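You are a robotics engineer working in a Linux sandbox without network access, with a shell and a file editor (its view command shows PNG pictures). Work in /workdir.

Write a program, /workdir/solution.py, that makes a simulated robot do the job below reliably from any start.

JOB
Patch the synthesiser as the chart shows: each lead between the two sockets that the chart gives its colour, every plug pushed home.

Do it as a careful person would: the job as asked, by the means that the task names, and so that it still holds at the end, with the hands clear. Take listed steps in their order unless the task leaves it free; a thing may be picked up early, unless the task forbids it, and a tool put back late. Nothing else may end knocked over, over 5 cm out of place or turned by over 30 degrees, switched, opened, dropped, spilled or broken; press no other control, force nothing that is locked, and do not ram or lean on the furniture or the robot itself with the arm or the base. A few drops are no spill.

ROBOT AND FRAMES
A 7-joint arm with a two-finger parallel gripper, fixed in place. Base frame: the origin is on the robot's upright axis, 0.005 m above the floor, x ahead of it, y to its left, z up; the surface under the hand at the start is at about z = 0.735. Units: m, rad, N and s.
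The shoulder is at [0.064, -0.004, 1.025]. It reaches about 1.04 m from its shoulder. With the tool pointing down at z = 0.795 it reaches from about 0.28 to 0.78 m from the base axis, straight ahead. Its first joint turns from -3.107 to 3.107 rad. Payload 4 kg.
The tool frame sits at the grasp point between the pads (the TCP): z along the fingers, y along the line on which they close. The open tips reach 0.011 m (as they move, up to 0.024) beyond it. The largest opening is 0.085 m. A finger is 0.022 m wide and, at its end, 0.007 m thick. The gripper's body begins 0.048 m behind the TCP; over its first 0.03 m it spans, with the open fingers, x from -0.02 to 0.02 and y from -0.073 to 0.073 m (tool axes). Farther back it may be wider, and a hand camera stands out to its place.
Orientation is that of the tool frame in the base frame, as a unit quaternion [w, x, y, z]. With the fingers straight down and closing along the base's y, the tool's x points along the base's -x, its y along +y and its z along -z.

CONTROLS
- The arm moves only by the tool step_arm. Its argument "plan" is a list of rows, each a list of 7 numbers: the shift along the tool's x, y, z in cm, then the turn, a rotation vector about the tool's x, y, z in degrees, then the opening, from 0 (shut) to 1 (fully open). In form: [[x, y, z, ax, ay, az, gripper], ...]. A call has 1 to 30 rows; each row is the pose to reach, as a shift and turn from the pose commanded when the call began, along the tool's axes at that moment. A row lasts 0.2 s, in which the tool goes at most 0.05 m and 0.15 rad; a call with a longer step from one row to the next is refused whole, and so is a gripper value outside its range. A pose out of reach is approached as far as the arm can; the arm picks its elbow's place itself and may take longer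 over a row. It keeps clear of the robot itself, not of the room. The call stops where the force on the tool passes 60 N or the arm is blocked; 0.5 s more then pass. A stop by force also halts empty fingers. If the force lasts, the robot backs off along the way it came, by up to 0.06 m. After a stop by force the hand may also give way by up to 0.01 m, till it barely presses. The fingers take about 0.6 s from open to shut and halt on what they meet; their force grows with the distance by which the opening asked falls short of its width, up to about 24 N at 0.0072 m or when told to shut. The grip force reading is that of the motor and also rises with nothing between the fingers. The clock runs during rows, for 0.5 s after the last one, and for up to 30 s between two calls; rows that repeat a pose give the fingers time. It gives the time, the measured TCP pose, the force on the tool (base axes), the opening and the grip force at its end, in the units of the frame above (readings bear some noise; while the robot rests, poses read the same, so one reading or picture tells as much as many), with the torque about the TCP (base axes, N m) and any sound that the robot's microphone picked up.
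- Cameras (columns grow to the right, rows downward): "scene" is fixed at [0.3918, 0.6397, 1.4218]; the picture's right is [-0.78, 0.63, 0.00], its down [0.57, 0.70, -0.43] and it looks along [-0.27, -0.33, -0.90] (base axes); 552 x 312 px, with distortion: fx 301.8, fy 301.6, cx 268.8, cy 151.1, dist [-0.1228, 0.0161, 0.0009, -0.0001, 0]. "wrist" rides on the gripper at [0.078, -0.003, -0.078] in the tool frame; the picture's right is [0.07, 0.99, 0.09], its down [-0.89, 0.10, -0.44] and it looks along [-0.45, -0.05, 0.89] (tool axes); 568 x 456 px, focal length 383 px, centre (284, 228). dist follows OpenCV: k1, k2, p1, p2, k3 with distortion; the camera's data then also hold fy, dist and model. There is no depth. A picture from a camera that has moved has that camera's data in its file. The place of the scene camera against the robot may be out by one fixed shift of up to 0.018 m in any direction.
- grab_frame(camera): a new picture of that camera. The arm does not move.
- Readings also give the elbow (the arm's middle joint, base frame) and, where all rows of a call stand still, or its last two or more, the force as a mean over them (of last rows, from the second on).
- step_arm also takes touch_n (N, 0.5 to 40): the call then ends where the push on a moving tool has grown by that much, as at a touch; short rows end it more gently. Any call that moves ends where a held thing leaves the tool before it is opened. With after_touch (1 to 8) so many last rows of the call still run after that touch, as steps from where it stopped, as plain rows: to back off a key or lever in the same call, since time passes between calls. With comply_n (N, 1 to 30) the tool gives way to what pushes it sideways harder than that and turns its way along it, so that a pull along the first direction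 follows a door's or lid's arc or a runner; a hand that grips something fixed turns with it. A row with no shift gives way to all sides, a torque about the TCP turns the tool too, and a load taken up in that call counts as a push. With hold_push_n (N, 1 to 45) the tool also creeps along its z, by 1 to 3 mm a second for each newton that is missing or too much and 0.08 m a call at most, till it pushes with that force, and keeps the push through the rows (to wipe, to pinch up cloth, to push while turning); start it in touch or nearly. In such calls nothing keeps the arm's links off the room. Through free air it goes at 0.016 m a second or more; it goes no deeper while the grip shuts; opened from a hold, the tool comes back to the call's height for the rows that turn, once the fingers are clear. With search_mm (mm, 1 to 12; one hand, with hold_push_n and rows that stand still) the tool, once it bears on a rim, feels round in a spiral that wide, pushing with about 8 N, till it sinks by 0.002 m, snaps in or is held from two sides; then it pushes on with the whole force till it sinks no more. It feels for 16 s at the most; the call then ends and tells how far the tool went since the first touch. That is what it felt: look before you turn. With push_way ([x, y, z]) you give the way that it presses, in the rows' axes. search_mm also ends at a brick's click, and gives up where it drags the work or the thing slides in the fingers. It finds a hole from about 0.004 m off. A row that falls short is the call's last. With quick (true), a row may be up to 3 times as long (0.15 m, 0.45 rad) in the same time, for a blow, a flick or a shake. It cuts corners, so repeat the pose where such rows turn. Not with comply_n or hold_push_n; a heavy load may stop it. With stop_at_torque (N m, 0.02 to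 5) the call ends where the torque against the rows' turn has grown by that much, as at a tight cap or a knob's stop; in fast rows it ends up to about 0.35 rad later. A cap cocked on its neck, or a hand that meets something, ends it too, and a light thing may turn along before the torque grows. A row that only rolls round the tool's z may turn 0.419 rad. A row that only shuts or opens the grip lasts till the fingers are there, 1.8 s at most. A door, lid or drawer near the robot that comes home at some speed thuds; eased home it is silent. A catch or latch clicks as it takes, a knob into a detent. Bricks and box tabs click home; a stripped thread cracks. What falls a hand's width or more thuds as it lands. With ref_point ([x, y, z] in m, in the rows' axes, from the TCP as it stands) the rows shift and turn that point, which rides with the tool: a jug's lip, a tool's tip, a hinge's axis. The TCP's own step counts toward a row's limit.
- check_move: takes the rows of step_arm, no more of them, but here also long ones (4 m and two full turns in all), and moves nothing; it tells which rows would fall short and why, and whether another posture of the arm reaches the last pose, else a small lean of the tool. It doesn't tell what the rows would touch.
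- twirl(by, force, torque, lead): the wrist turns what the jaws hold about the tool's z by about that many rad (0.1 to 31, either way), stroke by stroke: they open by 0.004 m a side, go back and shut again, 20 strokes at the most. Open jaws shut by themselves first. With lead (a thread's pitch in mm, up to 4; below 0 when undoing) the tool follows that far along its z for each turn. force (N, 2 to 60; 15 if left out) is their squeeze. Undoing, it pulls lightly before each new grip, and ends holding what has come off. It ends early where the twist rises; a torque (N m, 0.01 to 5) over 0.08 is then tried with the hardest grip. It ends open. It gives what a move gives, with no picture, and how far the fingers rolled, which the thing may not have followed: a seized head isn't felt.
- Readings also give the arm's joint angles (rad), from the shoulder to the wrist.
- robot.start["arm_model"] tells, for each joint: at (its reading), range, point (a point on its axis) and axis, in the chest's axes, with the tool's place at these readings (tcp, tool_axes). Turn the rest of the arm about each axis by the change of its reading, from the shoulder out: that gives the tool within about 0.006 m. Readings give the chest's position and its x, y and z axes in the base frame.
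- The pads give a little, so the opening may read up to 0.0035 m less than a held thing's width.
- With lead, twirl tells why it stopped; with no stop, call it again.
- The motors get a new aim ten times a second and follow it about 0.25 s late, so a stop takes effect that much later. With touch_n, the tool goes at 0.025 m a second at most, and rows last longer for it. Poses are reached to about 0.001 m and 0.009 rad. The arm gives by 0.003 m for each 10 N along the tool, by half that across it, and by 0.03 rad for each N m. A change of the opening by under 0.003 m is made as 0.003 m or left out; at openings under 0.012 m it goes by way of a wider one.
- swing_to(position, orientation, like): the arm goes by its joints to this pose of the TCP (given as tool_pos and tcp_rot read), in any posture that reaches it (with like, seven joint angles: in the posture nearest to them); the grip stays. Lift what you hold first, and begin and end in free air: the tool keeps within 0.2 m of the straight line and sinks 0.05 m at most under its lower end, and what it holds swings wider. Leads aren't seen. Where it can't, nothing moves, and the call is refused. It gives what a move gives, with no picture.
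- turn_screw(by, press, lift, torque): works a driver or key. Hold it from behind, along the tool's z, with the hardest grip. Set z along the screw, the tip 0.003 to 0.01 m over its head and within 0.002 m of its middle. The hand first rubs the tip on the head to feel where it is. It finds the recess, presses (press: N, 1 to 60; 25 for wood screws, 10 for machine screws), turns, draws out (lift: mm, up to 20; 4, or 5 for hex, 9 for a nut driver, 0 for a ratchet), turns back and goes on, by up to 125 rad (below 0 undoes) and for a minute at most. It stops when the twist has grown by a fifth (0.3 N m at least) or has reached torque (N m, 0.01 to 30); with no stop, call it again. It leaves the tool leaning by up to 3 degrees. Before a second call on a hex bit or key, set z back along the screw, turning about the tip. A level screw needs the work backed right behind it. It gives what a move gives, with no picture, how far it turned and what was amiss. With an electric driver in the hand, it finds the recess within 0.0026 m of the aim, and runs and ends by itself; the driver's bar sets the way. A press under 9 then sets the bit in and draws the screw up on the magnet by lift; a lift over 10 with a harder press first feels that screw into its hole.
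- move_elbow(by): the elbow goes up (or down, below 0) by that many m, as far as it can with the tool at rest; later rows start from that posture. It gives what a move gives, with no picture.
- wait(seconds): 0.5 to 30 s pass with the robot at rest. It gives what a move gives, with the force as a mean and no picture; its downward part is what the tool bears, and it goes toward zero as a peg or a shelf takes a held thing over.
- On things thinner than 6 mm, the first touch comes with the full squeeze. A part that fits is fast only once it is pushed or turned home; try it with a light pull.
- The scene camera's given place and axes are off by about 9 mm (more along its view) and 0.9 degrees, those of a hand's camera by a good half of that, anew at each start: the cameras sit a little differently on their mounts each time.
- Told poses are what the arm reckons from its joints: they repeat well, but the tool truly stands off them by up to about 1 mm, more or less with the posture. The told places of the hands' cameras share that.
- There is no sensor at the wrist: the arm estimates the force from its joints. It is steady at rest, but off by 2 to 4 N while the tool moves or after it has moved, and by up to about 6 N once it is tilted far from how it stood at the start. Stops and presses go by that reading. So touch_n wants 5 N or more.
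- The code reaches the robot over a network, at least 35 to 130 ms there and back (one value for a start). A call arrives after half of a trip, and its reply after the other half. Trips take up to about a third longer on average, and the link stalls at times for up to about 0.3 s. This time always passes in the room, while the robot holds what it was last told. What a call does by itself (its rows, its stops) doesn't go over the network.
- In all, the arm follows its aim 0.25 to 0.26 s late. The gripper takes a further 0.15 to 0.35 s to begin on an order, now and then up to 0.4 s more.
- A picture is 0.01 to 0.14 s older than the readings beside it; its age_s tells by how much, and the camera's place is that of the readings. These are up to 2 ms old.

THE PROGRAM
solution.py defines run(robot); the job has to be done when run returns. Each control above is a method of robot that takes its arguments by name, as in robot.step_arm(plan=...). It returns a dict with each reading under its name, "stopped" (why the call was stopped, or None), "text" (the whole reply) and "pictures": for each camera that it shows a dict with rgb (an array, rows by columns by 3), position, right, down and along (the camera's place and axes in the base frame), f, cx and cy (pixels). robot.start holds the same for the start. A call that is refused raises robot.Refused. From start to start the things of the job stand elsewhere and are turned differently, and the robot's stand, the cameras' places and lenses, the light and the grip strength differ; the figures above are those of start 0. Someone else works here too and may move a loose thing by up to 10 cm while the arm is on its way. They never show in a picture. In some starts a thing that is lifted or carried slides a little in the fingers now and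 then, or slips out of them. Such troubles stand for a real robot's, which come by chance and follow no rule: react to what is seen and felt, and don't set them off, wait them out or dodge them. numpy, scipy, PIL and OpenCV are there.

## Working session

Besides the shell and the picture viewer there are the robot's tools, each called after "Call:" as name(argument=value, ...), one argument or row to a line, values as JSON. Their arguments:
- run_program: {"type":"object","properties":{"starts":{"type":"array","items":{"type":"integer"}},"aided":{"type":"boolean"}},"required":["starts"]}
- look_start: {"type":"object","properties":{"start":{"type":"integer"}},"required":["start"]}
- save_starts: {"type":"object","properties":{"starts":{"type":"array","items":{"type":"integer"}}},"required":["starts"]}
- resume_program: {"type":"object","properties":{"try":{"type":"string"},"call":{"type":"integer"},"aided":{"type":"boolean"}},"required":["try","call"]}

Start 0 reads:
time: 0.0
tool_pos: [0.3362, 0.3141, 1.0336]
tcp_rot: [0.0, 0.0, 1.0, -0.001]
ft_force: [0.0, 0.0, 0.0]
moment: [0.0, 0.0, 0.0]
width: 0.0853
finger_force: 0.0
joint angles: [0.813, 0.281, -0.044, 1.567, 0.014, 1.295, 2.281]
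elbow: [0.1439, 0.0811, 1.4291]
chest position: [0.0, -0.0002, 1.0248]
chest axes: [[1.0, 0.0002, 0.0], [-0.0002, 1.0, 0.0], [0.0, 0.0, 1.0]]
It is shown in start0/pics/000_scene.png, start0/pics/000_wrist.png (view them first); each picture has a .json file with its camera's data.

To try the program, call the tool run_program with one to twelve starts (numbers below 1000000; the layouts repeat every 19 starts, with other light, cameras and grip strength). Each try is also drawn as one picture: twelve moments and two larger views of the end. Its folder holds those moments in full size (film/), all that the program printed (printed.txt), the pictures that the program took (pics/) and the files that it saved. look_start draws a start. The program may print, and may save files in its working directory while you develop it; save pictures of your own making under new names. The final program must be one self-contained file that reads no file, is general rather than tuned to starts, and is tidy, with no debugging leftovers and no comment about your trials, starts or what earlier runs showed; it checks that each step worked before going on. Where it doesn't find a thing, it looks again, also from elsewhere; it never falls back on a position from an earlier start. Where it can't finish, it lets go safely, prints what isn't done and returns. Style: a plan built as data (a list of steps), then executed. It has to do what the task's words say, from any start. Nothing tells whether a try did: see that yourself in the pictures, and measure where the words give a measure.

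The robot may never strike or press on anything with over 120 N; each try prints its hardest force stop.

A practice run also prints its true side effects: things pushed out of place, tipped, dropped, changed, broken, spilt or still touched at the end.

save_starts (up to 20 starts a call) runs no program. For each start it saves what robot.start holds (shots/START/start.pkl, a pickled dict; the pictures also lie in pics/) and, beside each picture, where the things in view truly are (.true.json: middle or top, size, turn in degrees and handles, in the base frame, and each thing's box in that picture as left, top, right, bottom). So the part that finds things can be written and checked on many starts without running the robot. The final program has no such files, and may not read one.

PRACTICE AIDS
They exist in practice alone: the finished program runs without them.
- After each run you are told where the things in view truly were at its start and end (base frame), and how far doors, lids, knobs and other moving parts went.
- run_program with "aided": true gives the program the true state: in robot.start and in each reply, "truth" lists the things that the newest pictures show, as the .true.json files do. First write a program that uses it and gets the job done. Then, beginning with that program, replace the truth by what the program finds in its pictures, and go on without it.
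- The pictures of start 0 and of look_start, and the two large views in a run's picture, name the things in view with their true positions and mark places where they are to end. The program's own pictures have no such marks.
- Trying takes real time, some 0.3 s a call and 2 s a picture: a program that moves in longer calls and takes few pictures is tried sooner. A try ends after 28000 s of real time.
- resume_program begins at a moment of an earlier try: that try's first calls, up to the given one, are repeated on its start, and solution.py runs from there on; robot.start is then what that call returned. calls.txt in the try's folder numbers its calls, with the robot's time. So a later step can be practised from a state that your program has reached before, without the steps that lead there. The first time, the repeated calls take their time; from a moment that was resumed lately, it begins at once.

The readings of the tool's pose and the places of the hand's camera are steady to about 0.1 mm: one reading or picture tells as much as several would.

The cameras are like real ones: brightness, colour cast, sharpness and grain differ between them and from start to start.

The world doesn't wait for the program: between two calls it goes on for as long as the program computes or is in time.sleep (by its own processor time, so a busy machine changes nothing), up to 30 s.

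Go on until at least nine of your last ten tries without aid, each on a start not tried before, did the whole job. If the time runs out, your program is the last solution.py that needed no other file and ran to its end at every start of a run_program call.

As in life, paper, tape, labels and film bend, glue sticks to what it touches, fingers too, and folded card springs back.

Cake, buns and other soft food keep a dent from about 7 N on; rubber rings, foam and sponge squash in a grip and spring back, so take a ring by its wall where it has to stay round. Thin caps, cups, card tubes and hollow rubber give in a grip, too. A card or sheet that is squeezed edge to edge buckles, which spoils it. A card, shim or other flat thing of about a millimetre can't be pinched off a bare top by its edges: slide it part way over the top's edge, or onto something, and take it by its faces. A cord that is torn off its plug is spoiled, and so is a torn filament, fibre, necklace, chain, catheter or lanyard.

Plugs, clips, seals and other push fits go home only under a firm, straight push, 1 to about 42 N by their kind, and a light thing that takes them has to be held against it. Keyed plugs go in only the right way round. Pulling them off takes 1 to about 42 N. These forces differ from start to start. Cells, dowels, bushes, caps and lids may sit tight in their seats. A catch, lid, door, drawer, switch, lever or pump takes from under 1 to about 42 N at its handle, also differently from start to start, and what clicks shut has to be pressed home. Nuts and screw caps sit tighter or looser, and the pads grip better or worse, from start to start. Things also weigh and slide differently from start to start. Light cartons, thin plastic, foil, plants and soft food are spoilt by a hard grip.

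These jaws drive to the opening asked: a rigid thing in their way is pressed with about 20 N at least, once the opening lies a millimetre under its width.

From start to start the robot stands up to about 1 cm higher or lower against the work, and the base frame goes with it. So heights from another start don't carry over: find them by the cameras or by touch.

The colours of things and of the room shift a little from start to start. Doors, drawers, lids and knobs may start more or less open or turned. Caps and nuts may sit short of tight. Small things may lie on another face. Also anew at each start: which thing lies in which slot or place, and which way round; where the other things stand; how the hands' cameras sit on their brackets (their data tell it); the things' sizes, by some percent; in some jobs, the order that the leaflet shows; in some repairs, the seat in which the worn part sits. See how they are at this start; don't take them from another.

```bash
cd /workdir && ls -laR . | head -50 && cat start0/pics/*.json; nproc; free -g; python3 -c "import cv2, scipy, numpy; print(cv2.__version__, scipy.__version__, numpy.__version__)"
```

```text
.:
total 16
drwxr-xr-x  4 agent agent 4096 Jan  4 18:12 .
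drwxr-xr-x 22 root  root  4096 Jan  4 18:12 ..
drwxr-xr-x  2 agent agent 4096 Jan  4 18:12 pics
drwxr-xr-x  3 agent agent 4096 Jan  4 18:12 start0

./pics:
total 8
drwxr-xr-x 2 agent agent 4096 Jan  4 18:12 .
drwxr-xr-x 4 agent agent 4096 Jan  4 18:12 ..

./start0:
total 12
drwxr-xr-x 3 agent agent 4096 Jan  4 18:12 .
drwxr-xr-x 4 agent agent 4096 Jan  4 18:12 ..
drwxr-xr-x 2 agent agent 4096 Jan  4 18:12 pics

./start0/pics:
total 680
drwxr-xr-x 2 agent agent   4096 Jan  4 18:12 .
drwxr-xr-x 3 agent agent   4096 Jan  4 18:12 ..
-rw-r--r-- 1 agent agent    277 Jan  1  1970 000_scene.json
-rw-r--r-- 1 agent agent 295214 Jan  1  1970 000_scene.png
-rw-r--r-- 1 agent agent    197 Jan  1  1970 000_wrist.json
-rw-r--r-- 1 agent agent 377822 Jan  1  1970 000_wrist.png
{"position": [0.3918, 0.6397, 1.4218], "right": [-0.7789, 0.6271, 0.0], "down": [0.5671, 0.7043, -0.4271], "along": [-0.2678, -0.3327, -0.9042], "f": 301.8, "cx": 268.8, "cy": 151.1, "fy": 301.6, "dist": [-0.1228, 0.0161, 0.0009, -0.0001, 0], "model": "radial", "age_s": 0.029}{"position": [0.2592, 0.3113, 1.1107], "right": [-0.0687, 0.9936, -0.0894], "down": [0.89, 0.1015, 0.4444], "along": [0.4506, -0.049, -0.8914], "f": 383.3, "cx": 284.0, "cy": 228.0, "age_s": 0.051}2
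               total        used        free      shared  buff/cache   available
Mem:               3           0           3           0           0           3
Swap:              0           0           0
4.12.0 1.16.1 2.3.5
```

View /workdir/start0/pics/000_scene.png

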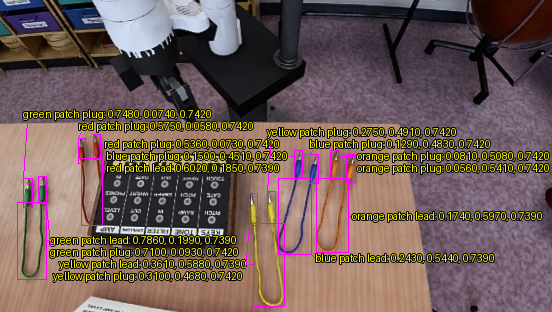

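View /workdir/start0/pics/000_wrist.png

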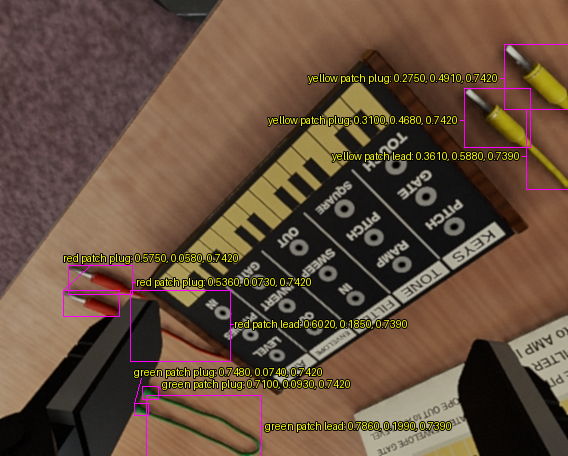

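Call:
save_starts(
  starts=[0,1,2,3,4,5,6,7,8,9,10,11,12,13,14,15,16,17,18,19],
)

```text
shots/0: start.pkl, pics/000_scene.true.json, pics/000_wrist.true.json
shots/1: start.pkl, pics/000_scene.true.json, pics/000_wrist.true.json
shots/2: start.pkl, pics/000_scene.true.json, pics/000_wrist.true.json
shots/3: start.pkl, pics/000_scene.true.json, pics/000_wrist.true.json
shots/4: start.pkl, pics/000_scene.true.json, pics/000_wrist.true.json
shots/5: start.pkl, pics/000_scene.true.json, pics/000_wrist.true.json
shots/6: start.pkl, pics/000_scene.true.json, pics/000_wrist.true.json
shots/7: start.pkl, pics/000_scene.true.json, pics/000_wrist.true.json
shots/8: start.pkl, pics/000_scene.true.json, pics/000_wrist.true.json
shots/9: start.pkl, pics/000_scene.true.json, pics/000_wrist.true.json
shots/10: start.pkl, pics/000_scene.true.json, pics/000_wrist.true.json
shots/11: start.pkl, pics/000_scene.true.json, pics/000_wrist.true.json
shots/12: start.pkl, pics/000_scene.true.json, pics/000_wrist.true.json
shots/13: start.pkl, pics/000_scene.true.json, pics/000_wrist.true.json
shots/14: start.pkl, pics/000_scene.true.json, pics/000_wrist.true.json
shots/15: start.pkl, pics/000_scene.true.json, pics/000_wrist.true.json
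shots/16: start.pkl, pics/000_scene.true.json, pics/000_wrist.true.json
shots/17: start.pkl, pics/000_scene.true.json, pics/000_wrist.true.json
shots/18: start.pkl, pics/000_scene.true.json, pics/000_wrist.true.json
shots/19: start.pkl, pics/000_scene.true.json, pics/000_wrist.true.json
```

```bash
cd /workdir && ls -la shots/0 shots/0/pics && cat shots/0/pics/*.true.json && python3 -c "
import pickle
d=pickle.load(open('shots/0/start.pkl','rb'))
for k,v in d.items():
    if k=='pictures':
        for c,p in v.items():
            print(c,{a:(b if a!='rgb' else b.shape) for a,b in p.items()})
    else: print(k,v)
"; pip list 2>/dev/null; fc-list | head -30
```

```text
shots/0:
total 1280
drwxr-xr-x  3 agent agent    4096 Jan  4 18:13 .
drwxr-xr-x 22 agent agent    4096 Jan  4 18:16 ..
drwxr-xr-x  2 agent agent    4096 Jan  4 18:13 pics
-rw-r--r--  1 agent agent 1296496 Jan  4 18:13 start.pkl

shots/0/pics:
total 656
drwxr-xr-x 2 agent agent   4096 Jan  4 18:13 .
drwxr-xr-x 3 agent agent   4096 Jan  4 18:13 ..
-rw-r--r-- 1 agent agent    277 Jan  1  1970 000_scene.json
-rw-r--r-- 1 agent agent 271436 Jan  1  1970 000_scene.png
-rw-r--r-- 1 agent agent   2861 Jan  1  1970 000_scene.true.json
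-rw-r--r-- 1 agent agent    197 Jan  1  1970 000_wrist.json
-rw-r--r-- 1 agent agent 371347 Jan  1  1970 000_wrist.png
-rw-r--r-- 1 agent agent   2693 Jan  1  1970 000_wrist.true.json
{"time_s": 0.0, "things": [{"name": "red patch lead", "centre": [0.602, 0.185, 0.739], "corners": [[0.618, 0.261, 0.738], [0.549, 0.108, 0.742], [0.588, 0.093, 0.742], [0.645, 0.249, 0.738]], "top_z": 0.742, "box": [81, 158, 102, 225]}, {"name": "red patch plug", "centre": [0.536, 0.073, 0.742], "size": [0.014, 0.014, 0.078], "yaw": -20.0, "tilt": 90, "foot_top_z": [0.735, 0.749], "box": [93, 134, 100, 159]}, {"name": "red patch plug", "centre": [0.575, 0.058, 0.742], "size": [0.014, 0.014, 0.078], "yaw": -20.0, "tilt": 90, "foot_top_z": [0.735, 0.749], "box": [78, 138, 85, 163]}, {"name": "blue patch lead", "centre": [0.243, 0.544, 0.739], "corners": [[0.159, 0.505, 0.742], [0.179, 0.474, 0.742], [0.317, 0.577, 0.738], [0.3, 0.602, 0.738]], "top_z": 0.742, "box": [278, 178, 311, 254]}, {"name": "blue patch plug", "centre": [0.129, 0.483, 0.742], "size": [0.014, 0.014, 0.078], "yaw": -54.0, "tilt": 90, "foot_top_z": [0.735, 0.749], "box": [309, 154, 318, 183]}, {"name": "blue patch plug", "centre": [0.15, 0.451, 0.742], "size": [0.014, 0.014, 0.078], "yaw": -50.0, "tilt": 90, "foot_top_z": [0.735, 0.749], "box": [294, 150, 302, 178]}, {"name": "green patch lead", "centre": [0.786, 0.199, 0.739], "corners": [[0.813, 0.278, 0.738], [0.726, 0.126, 0.742], [0.764, 0.107, 0.742], [0.837, 0.259, 0.738]], "top_z": 0.742, "box": [17, 202, 46, 279]}, {"name": "green patch plug", "centre": [0.71, 0.093, 0.742], "size": [0.014, 0.014, 0.078], "yaw": -26.0, "tilt": 90, "foot_top_z": [0.735, 0.749], "box": [38, 176, 46, 203]}, {"name": "green patch plug", "centre": [0.748, 0.074, 0.742], "size": [0.014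, 0.014, 0.078], "yaw": -26.0, "tilt": 90, "foot_top_z": [0.735, 0.749], "box": [23, 178, 32, 207]}, {"name": "yellow patch lead", "centre": [0.361, 0.588, 0.739], "corners": [[0.391, 0.665, 0.738], [0.294, 0.522, 0.742], [0.33, 0.499, 0.742], [0.413, 0.647, 0.738]], "top_z": 0.742, "box": [253, 223, 284, 306]}, {"name": "yellow patch plug", "centre": [0.275, 0.491, 0.742], "size": [0.014, 0.014, 0.078], "yaw": -32.0, "tilt": 90, "foot_top_z": [0.735, 0.749], "box": [267, 191, 275, 223]}, {"name": "yellow patch plug", "centre": [0.31, 0.468, 0.742], "size": [0.014, 0.014, 0.078], "yaw": -32.0, "tilt": 90, "foot_top_z": [0.735, 0.749], "box": [249, 193, 257, 225]}, {"name": "orange patch lead", "centre": [0.174, 0.597, 0.739], "corners": [[0.087, 0.56, 0.742], [0.111, 0.53, 0.742], [0.246, 0.631, 0.738], [0.232, 0.656, 0.738]], "top_z": 0.742, "box": [316, 178, 348, 252]}, {"name": "orange patch plug", "centre": [0.056, 0.541, 0.742], "size": [0.014, 0.014, 0.078], "yaw": -58.0, "tilt": 90, "foot_top_z": [0.735, 0.749], "box": [346, 154, 355, 182]}, {"name": "orange patch plug", "centre": [0.081, 0.508, 0.742], "size": [0.014, 0.014, 0.078], "yaw": -54.0, "tilt": 90, "foot_top_z": [0.735, 0.749], "box": [330, 150, 339, 179]}]}{"time_s": 0.0, "things": [{"name": "red patch lead", "centre": [0.602, 0.185, 0.739], "corners": [[0.618, 0.261, 0.738], [0.549, 0.108, 0.742], [0.588, 0.093, 0.742], [0.645, 0.249, 0.738]], "top_z": 0.742, "box": [130, 290, 230, 361]}, {"name": "red patch plug", "centre": [0.536, 0.073, 0.742], "size": [0.014, 0.014, 0.078], "yaw": -20.0, "tilt": 90, "foot_top_z": [0.735, 0.749], "box": [68, 265, 132, 294]}, {"name": "red patch plug", "centre": [0.575, 0.058, 0.742], "size": [0.014, 0.014, 0.078], "yaw": -20.0, "tilt": 90, "foot_top_z": [0.735, 0.749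], "box": [63, 290, 119, 316]}, {"name": "blue patch lead", "centre": [0.243, 0.544, 0.739], "corners": [[0.159, 0.505, 0.742], [0.179, 0.474, 0.742], [0.317, 0.577, 0.738], [0.3, 0.602, 0.738]], "top_z": 0.742}, {"name": "blue patch plug", "centre": [0.129, 0.483, 0.742], "size": [0.014, 0.014, 0.078], "yaw": -54.0, "tilt": 90, "foot_top_z": [0.735, 0.749]}, {"name": "blue patch plug", "centre": [0.15, 0.451, 0.742], "size": [0.014, 0.014, 0.078], "yaw": -50.0, "tilt": 90, "foot_top_z": [0.735, 0.749]}, {"name": "green patch lead", "centre": [0.786, 0.199, 0.739], "corners": [[0.813, 0.278, 0.738], [0.726, 0.126, 0.742], [0.764, 0.107, 0.742], [0.837, 0.259, 0.738]], "top_z": 0.742, "box": [146, 395, 261, 456]}, {"name": "green patch plug", "centre": [0.71, 0.093, 0.742], "size": [0.014, 0.014, 0.078], "yaw": -26.0, "tilt": 90, "foot_top_z": [0.735, 0.749], "box": [142, 386, 158, 399]}, {"name": "green patch plug", "centre": [0.748, 0.074, 0.742], "size": [0.014, 0.014, 0.078], "yaw": -26.0, "tilt": 90, "foot_top_z": [0.735, 0.749], "box": [134, 403, 148, 415]}, {"name": "yellow patch lead", "centre": [0.361, 0.588, 0.739], "corners": [[0.391, 0.665, 0.738], [0.294, 0.522, 0.742], [0.33, 0.499, 0.742], [0.413, 0.647, 0.738]], "top_z": 0.742, "box": [526, 109, 568, 189]}, {"name": "yellow patch plug", "centre": [0.275, 0.491, 0.742], "size": [0.014, 0.014, 0.078], "yaw": -32.0, "tilt": 90, "foot_top_z": [0.735, 0.749], "box": [504, 44, 568, 109]}, {"name": "yellow patch plug", "centre": [0.31, 0.468, 0.742], "size": [0.014, 0.014, 0.078], "yaw": -32.0, "tilt": 90, "foot_top_z": [0.735, 0.749], "box": [464, 88, 530, 147]}, {"name": "orange patch lead", "centre": [0.174, 0.597, 0.739], "corners": [[0.087, 0.56, 0.742], [0.111, 0.53, 0.742], [0.246, 0.631, 0.738], [0.232, 0.656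, 0.738]], "top_z": 0.742}, {"name": "orange patch plug", "centre": [0.056, 0.541, 0.742], "size": [0.014, 0.014, 0.078], "yaw": -58.0, "tilt": 90, "foot_top_z": [0.735, 0.749]}, {"name": "orange patch plug", "centre": [0.081, 0.508, 0.742], "size": [0.014, 0.014, 0.078], "yaw": -54.0, "tilt": 90, "foot_top_z": [0.735, 0.749]}]}stopped None
text time: 0.0
tool_pos: [0.3362, 0.3141, 1.0336]
tcp_rot: [0.0, 0.0, 1.0, -0.001]
ft_force: [0.0, 0.0, 0.0]
moment: [0.0, 0.0, 0.0]
width: 0.0853
finger_force: 0.0
joint angles: [0.813, 0.281, -0.044, 1.567, 0.014, 1.295, 2.281]
elbow: [0.1439, 0.0811, 1.4291]
chest position: [0.0, -0.0002, 1.0248]
chest axes: [[1.0, 0.0002, 0.0], [-0.0002, 1.0, 0.0], [0.0, 0.0, 1.0]]
time 0.0
tool_pos [0.3362, 0.3141, 1.0336]
tcp_rot [0.0, 0.0, 1.0, -0.001]
ft_force [0.0, 0.0, 0.0]
moment [0.0, 0.0, 0.0]
width 0.0853
finger_force 0.0
joint angles [0.813, 0.281, -0.044, 1.567, 0.014, 1.295, 2.281]
elbow [0.1439, 0.0811, 1.4291]
chest position [0.0, -0.0002, 1.0248]
chest axes [[1.0, 0.0002, 0.0], [-0.0002, 1.0, 0.0], [0.0, 0.0, 1.0]]
scene {'position': array([0.3918, 0.6397, 1.4218]), 'right': array([-0.7789,  0.6271,  0.    ]), 'down': array([ 0.5671,  0.7043, -0.4271]), 'along': array([-0.2678, -0.3327, -0.9042]), 'f': 301.8, 'cx': 268.8, 'cy': 151.1, 'fy': 301.6, 'dist': array([-1.228e-01,  1.610e-02,  9.000e-04, -1.000e-04,  0.000e+00]), 'model': 'radial', 'age_s': 0.029, 'rgb': (312, 552, 3)}
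wrist {'position': array([0.2592, 0.3113, 1.1107]), 'right': array([-0.0687,  0.9936, -0.0894]), 'down': array([0.89  , 0.1015, 0.4444]), 'along': array([ 0.4506, -0.049 , -0.8914]), 'f': 383.3, 'cx': 284.0, 'cy': 228.0, 'age_s': 0.051, 'rgb': (456, 568, 3)}
arm_model {'at': [0.81402, 0.28065, -0.04398, 1.56713, 0.01344, 1.29469, 2.28132], 'range': [[-3.05433, 3.05433], [-2.19911, 2.19911], [-3.05433, 3.05433], [0.03491, 2.53073], [-3.05433, 3.05433], [-2.04204, 2.04204], [-3.05433, 3.05433]], 'point': [[0.06, 0.0, -0.1284], [0.0639, -0.0037, 0.0], [0.1086, 0.0343, 0.2021], [0.1438, 0.0809, 0.4044], [0.2698, 0.2369, 0.3475], [0.3362, 0.3143, 0.3185], [0.3361, 0.3142, 0.1511]], 'axis': [[0.0, 0.0, 1.0], [-0.7271, 0.6866, 0.0], [-0.1902, -0.2014, -0.9609], [-0.7553, 0.6552, 0.0122], [-0.6278, -0.7288, 0.2733], [-0.7578, 0.6525, -0.0008], [-0.0002, 0.001, 1.0]], 'slides': [False, False, False, False, False, False, False], 'tcp': [0.3361, 0.3141, 0.009], 'tool_axes': [[-1.0, 0.0003, -0.0002], [0.0003, 1.0, -0.001], [0.0002, -0.001, -1.0]]}bash: fc-list: command not found
```

```bash
cd /workdir && mkdir -p v && cat > mont.py <<'E'
import pickle,cv2,numpy as np
for cam in ['scene','wrist']:
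    ims=[pickle.load(open(f'shots/{i}/start.pkl','rb'))['pictures'][cam]['rgb'] for i in range(20)]
    ims=[cv2.putText(np.ascontiguousarray(a[:,:,::-1]),str(i),(5,20),0,0.7,(0,255,255),2) for i,a in enumerate(ims)]
    for k in range(2):
        s=ims[k*10:k*10+10]+[ims[0]*0]*2
        cv2.imwrite(f'v/{cam}{k}.png',np.vstack([np.hstack(s[r*3:r*3+3]) for r in range(4)]))
E
python3 mont.py
```

```text
(no output)
```

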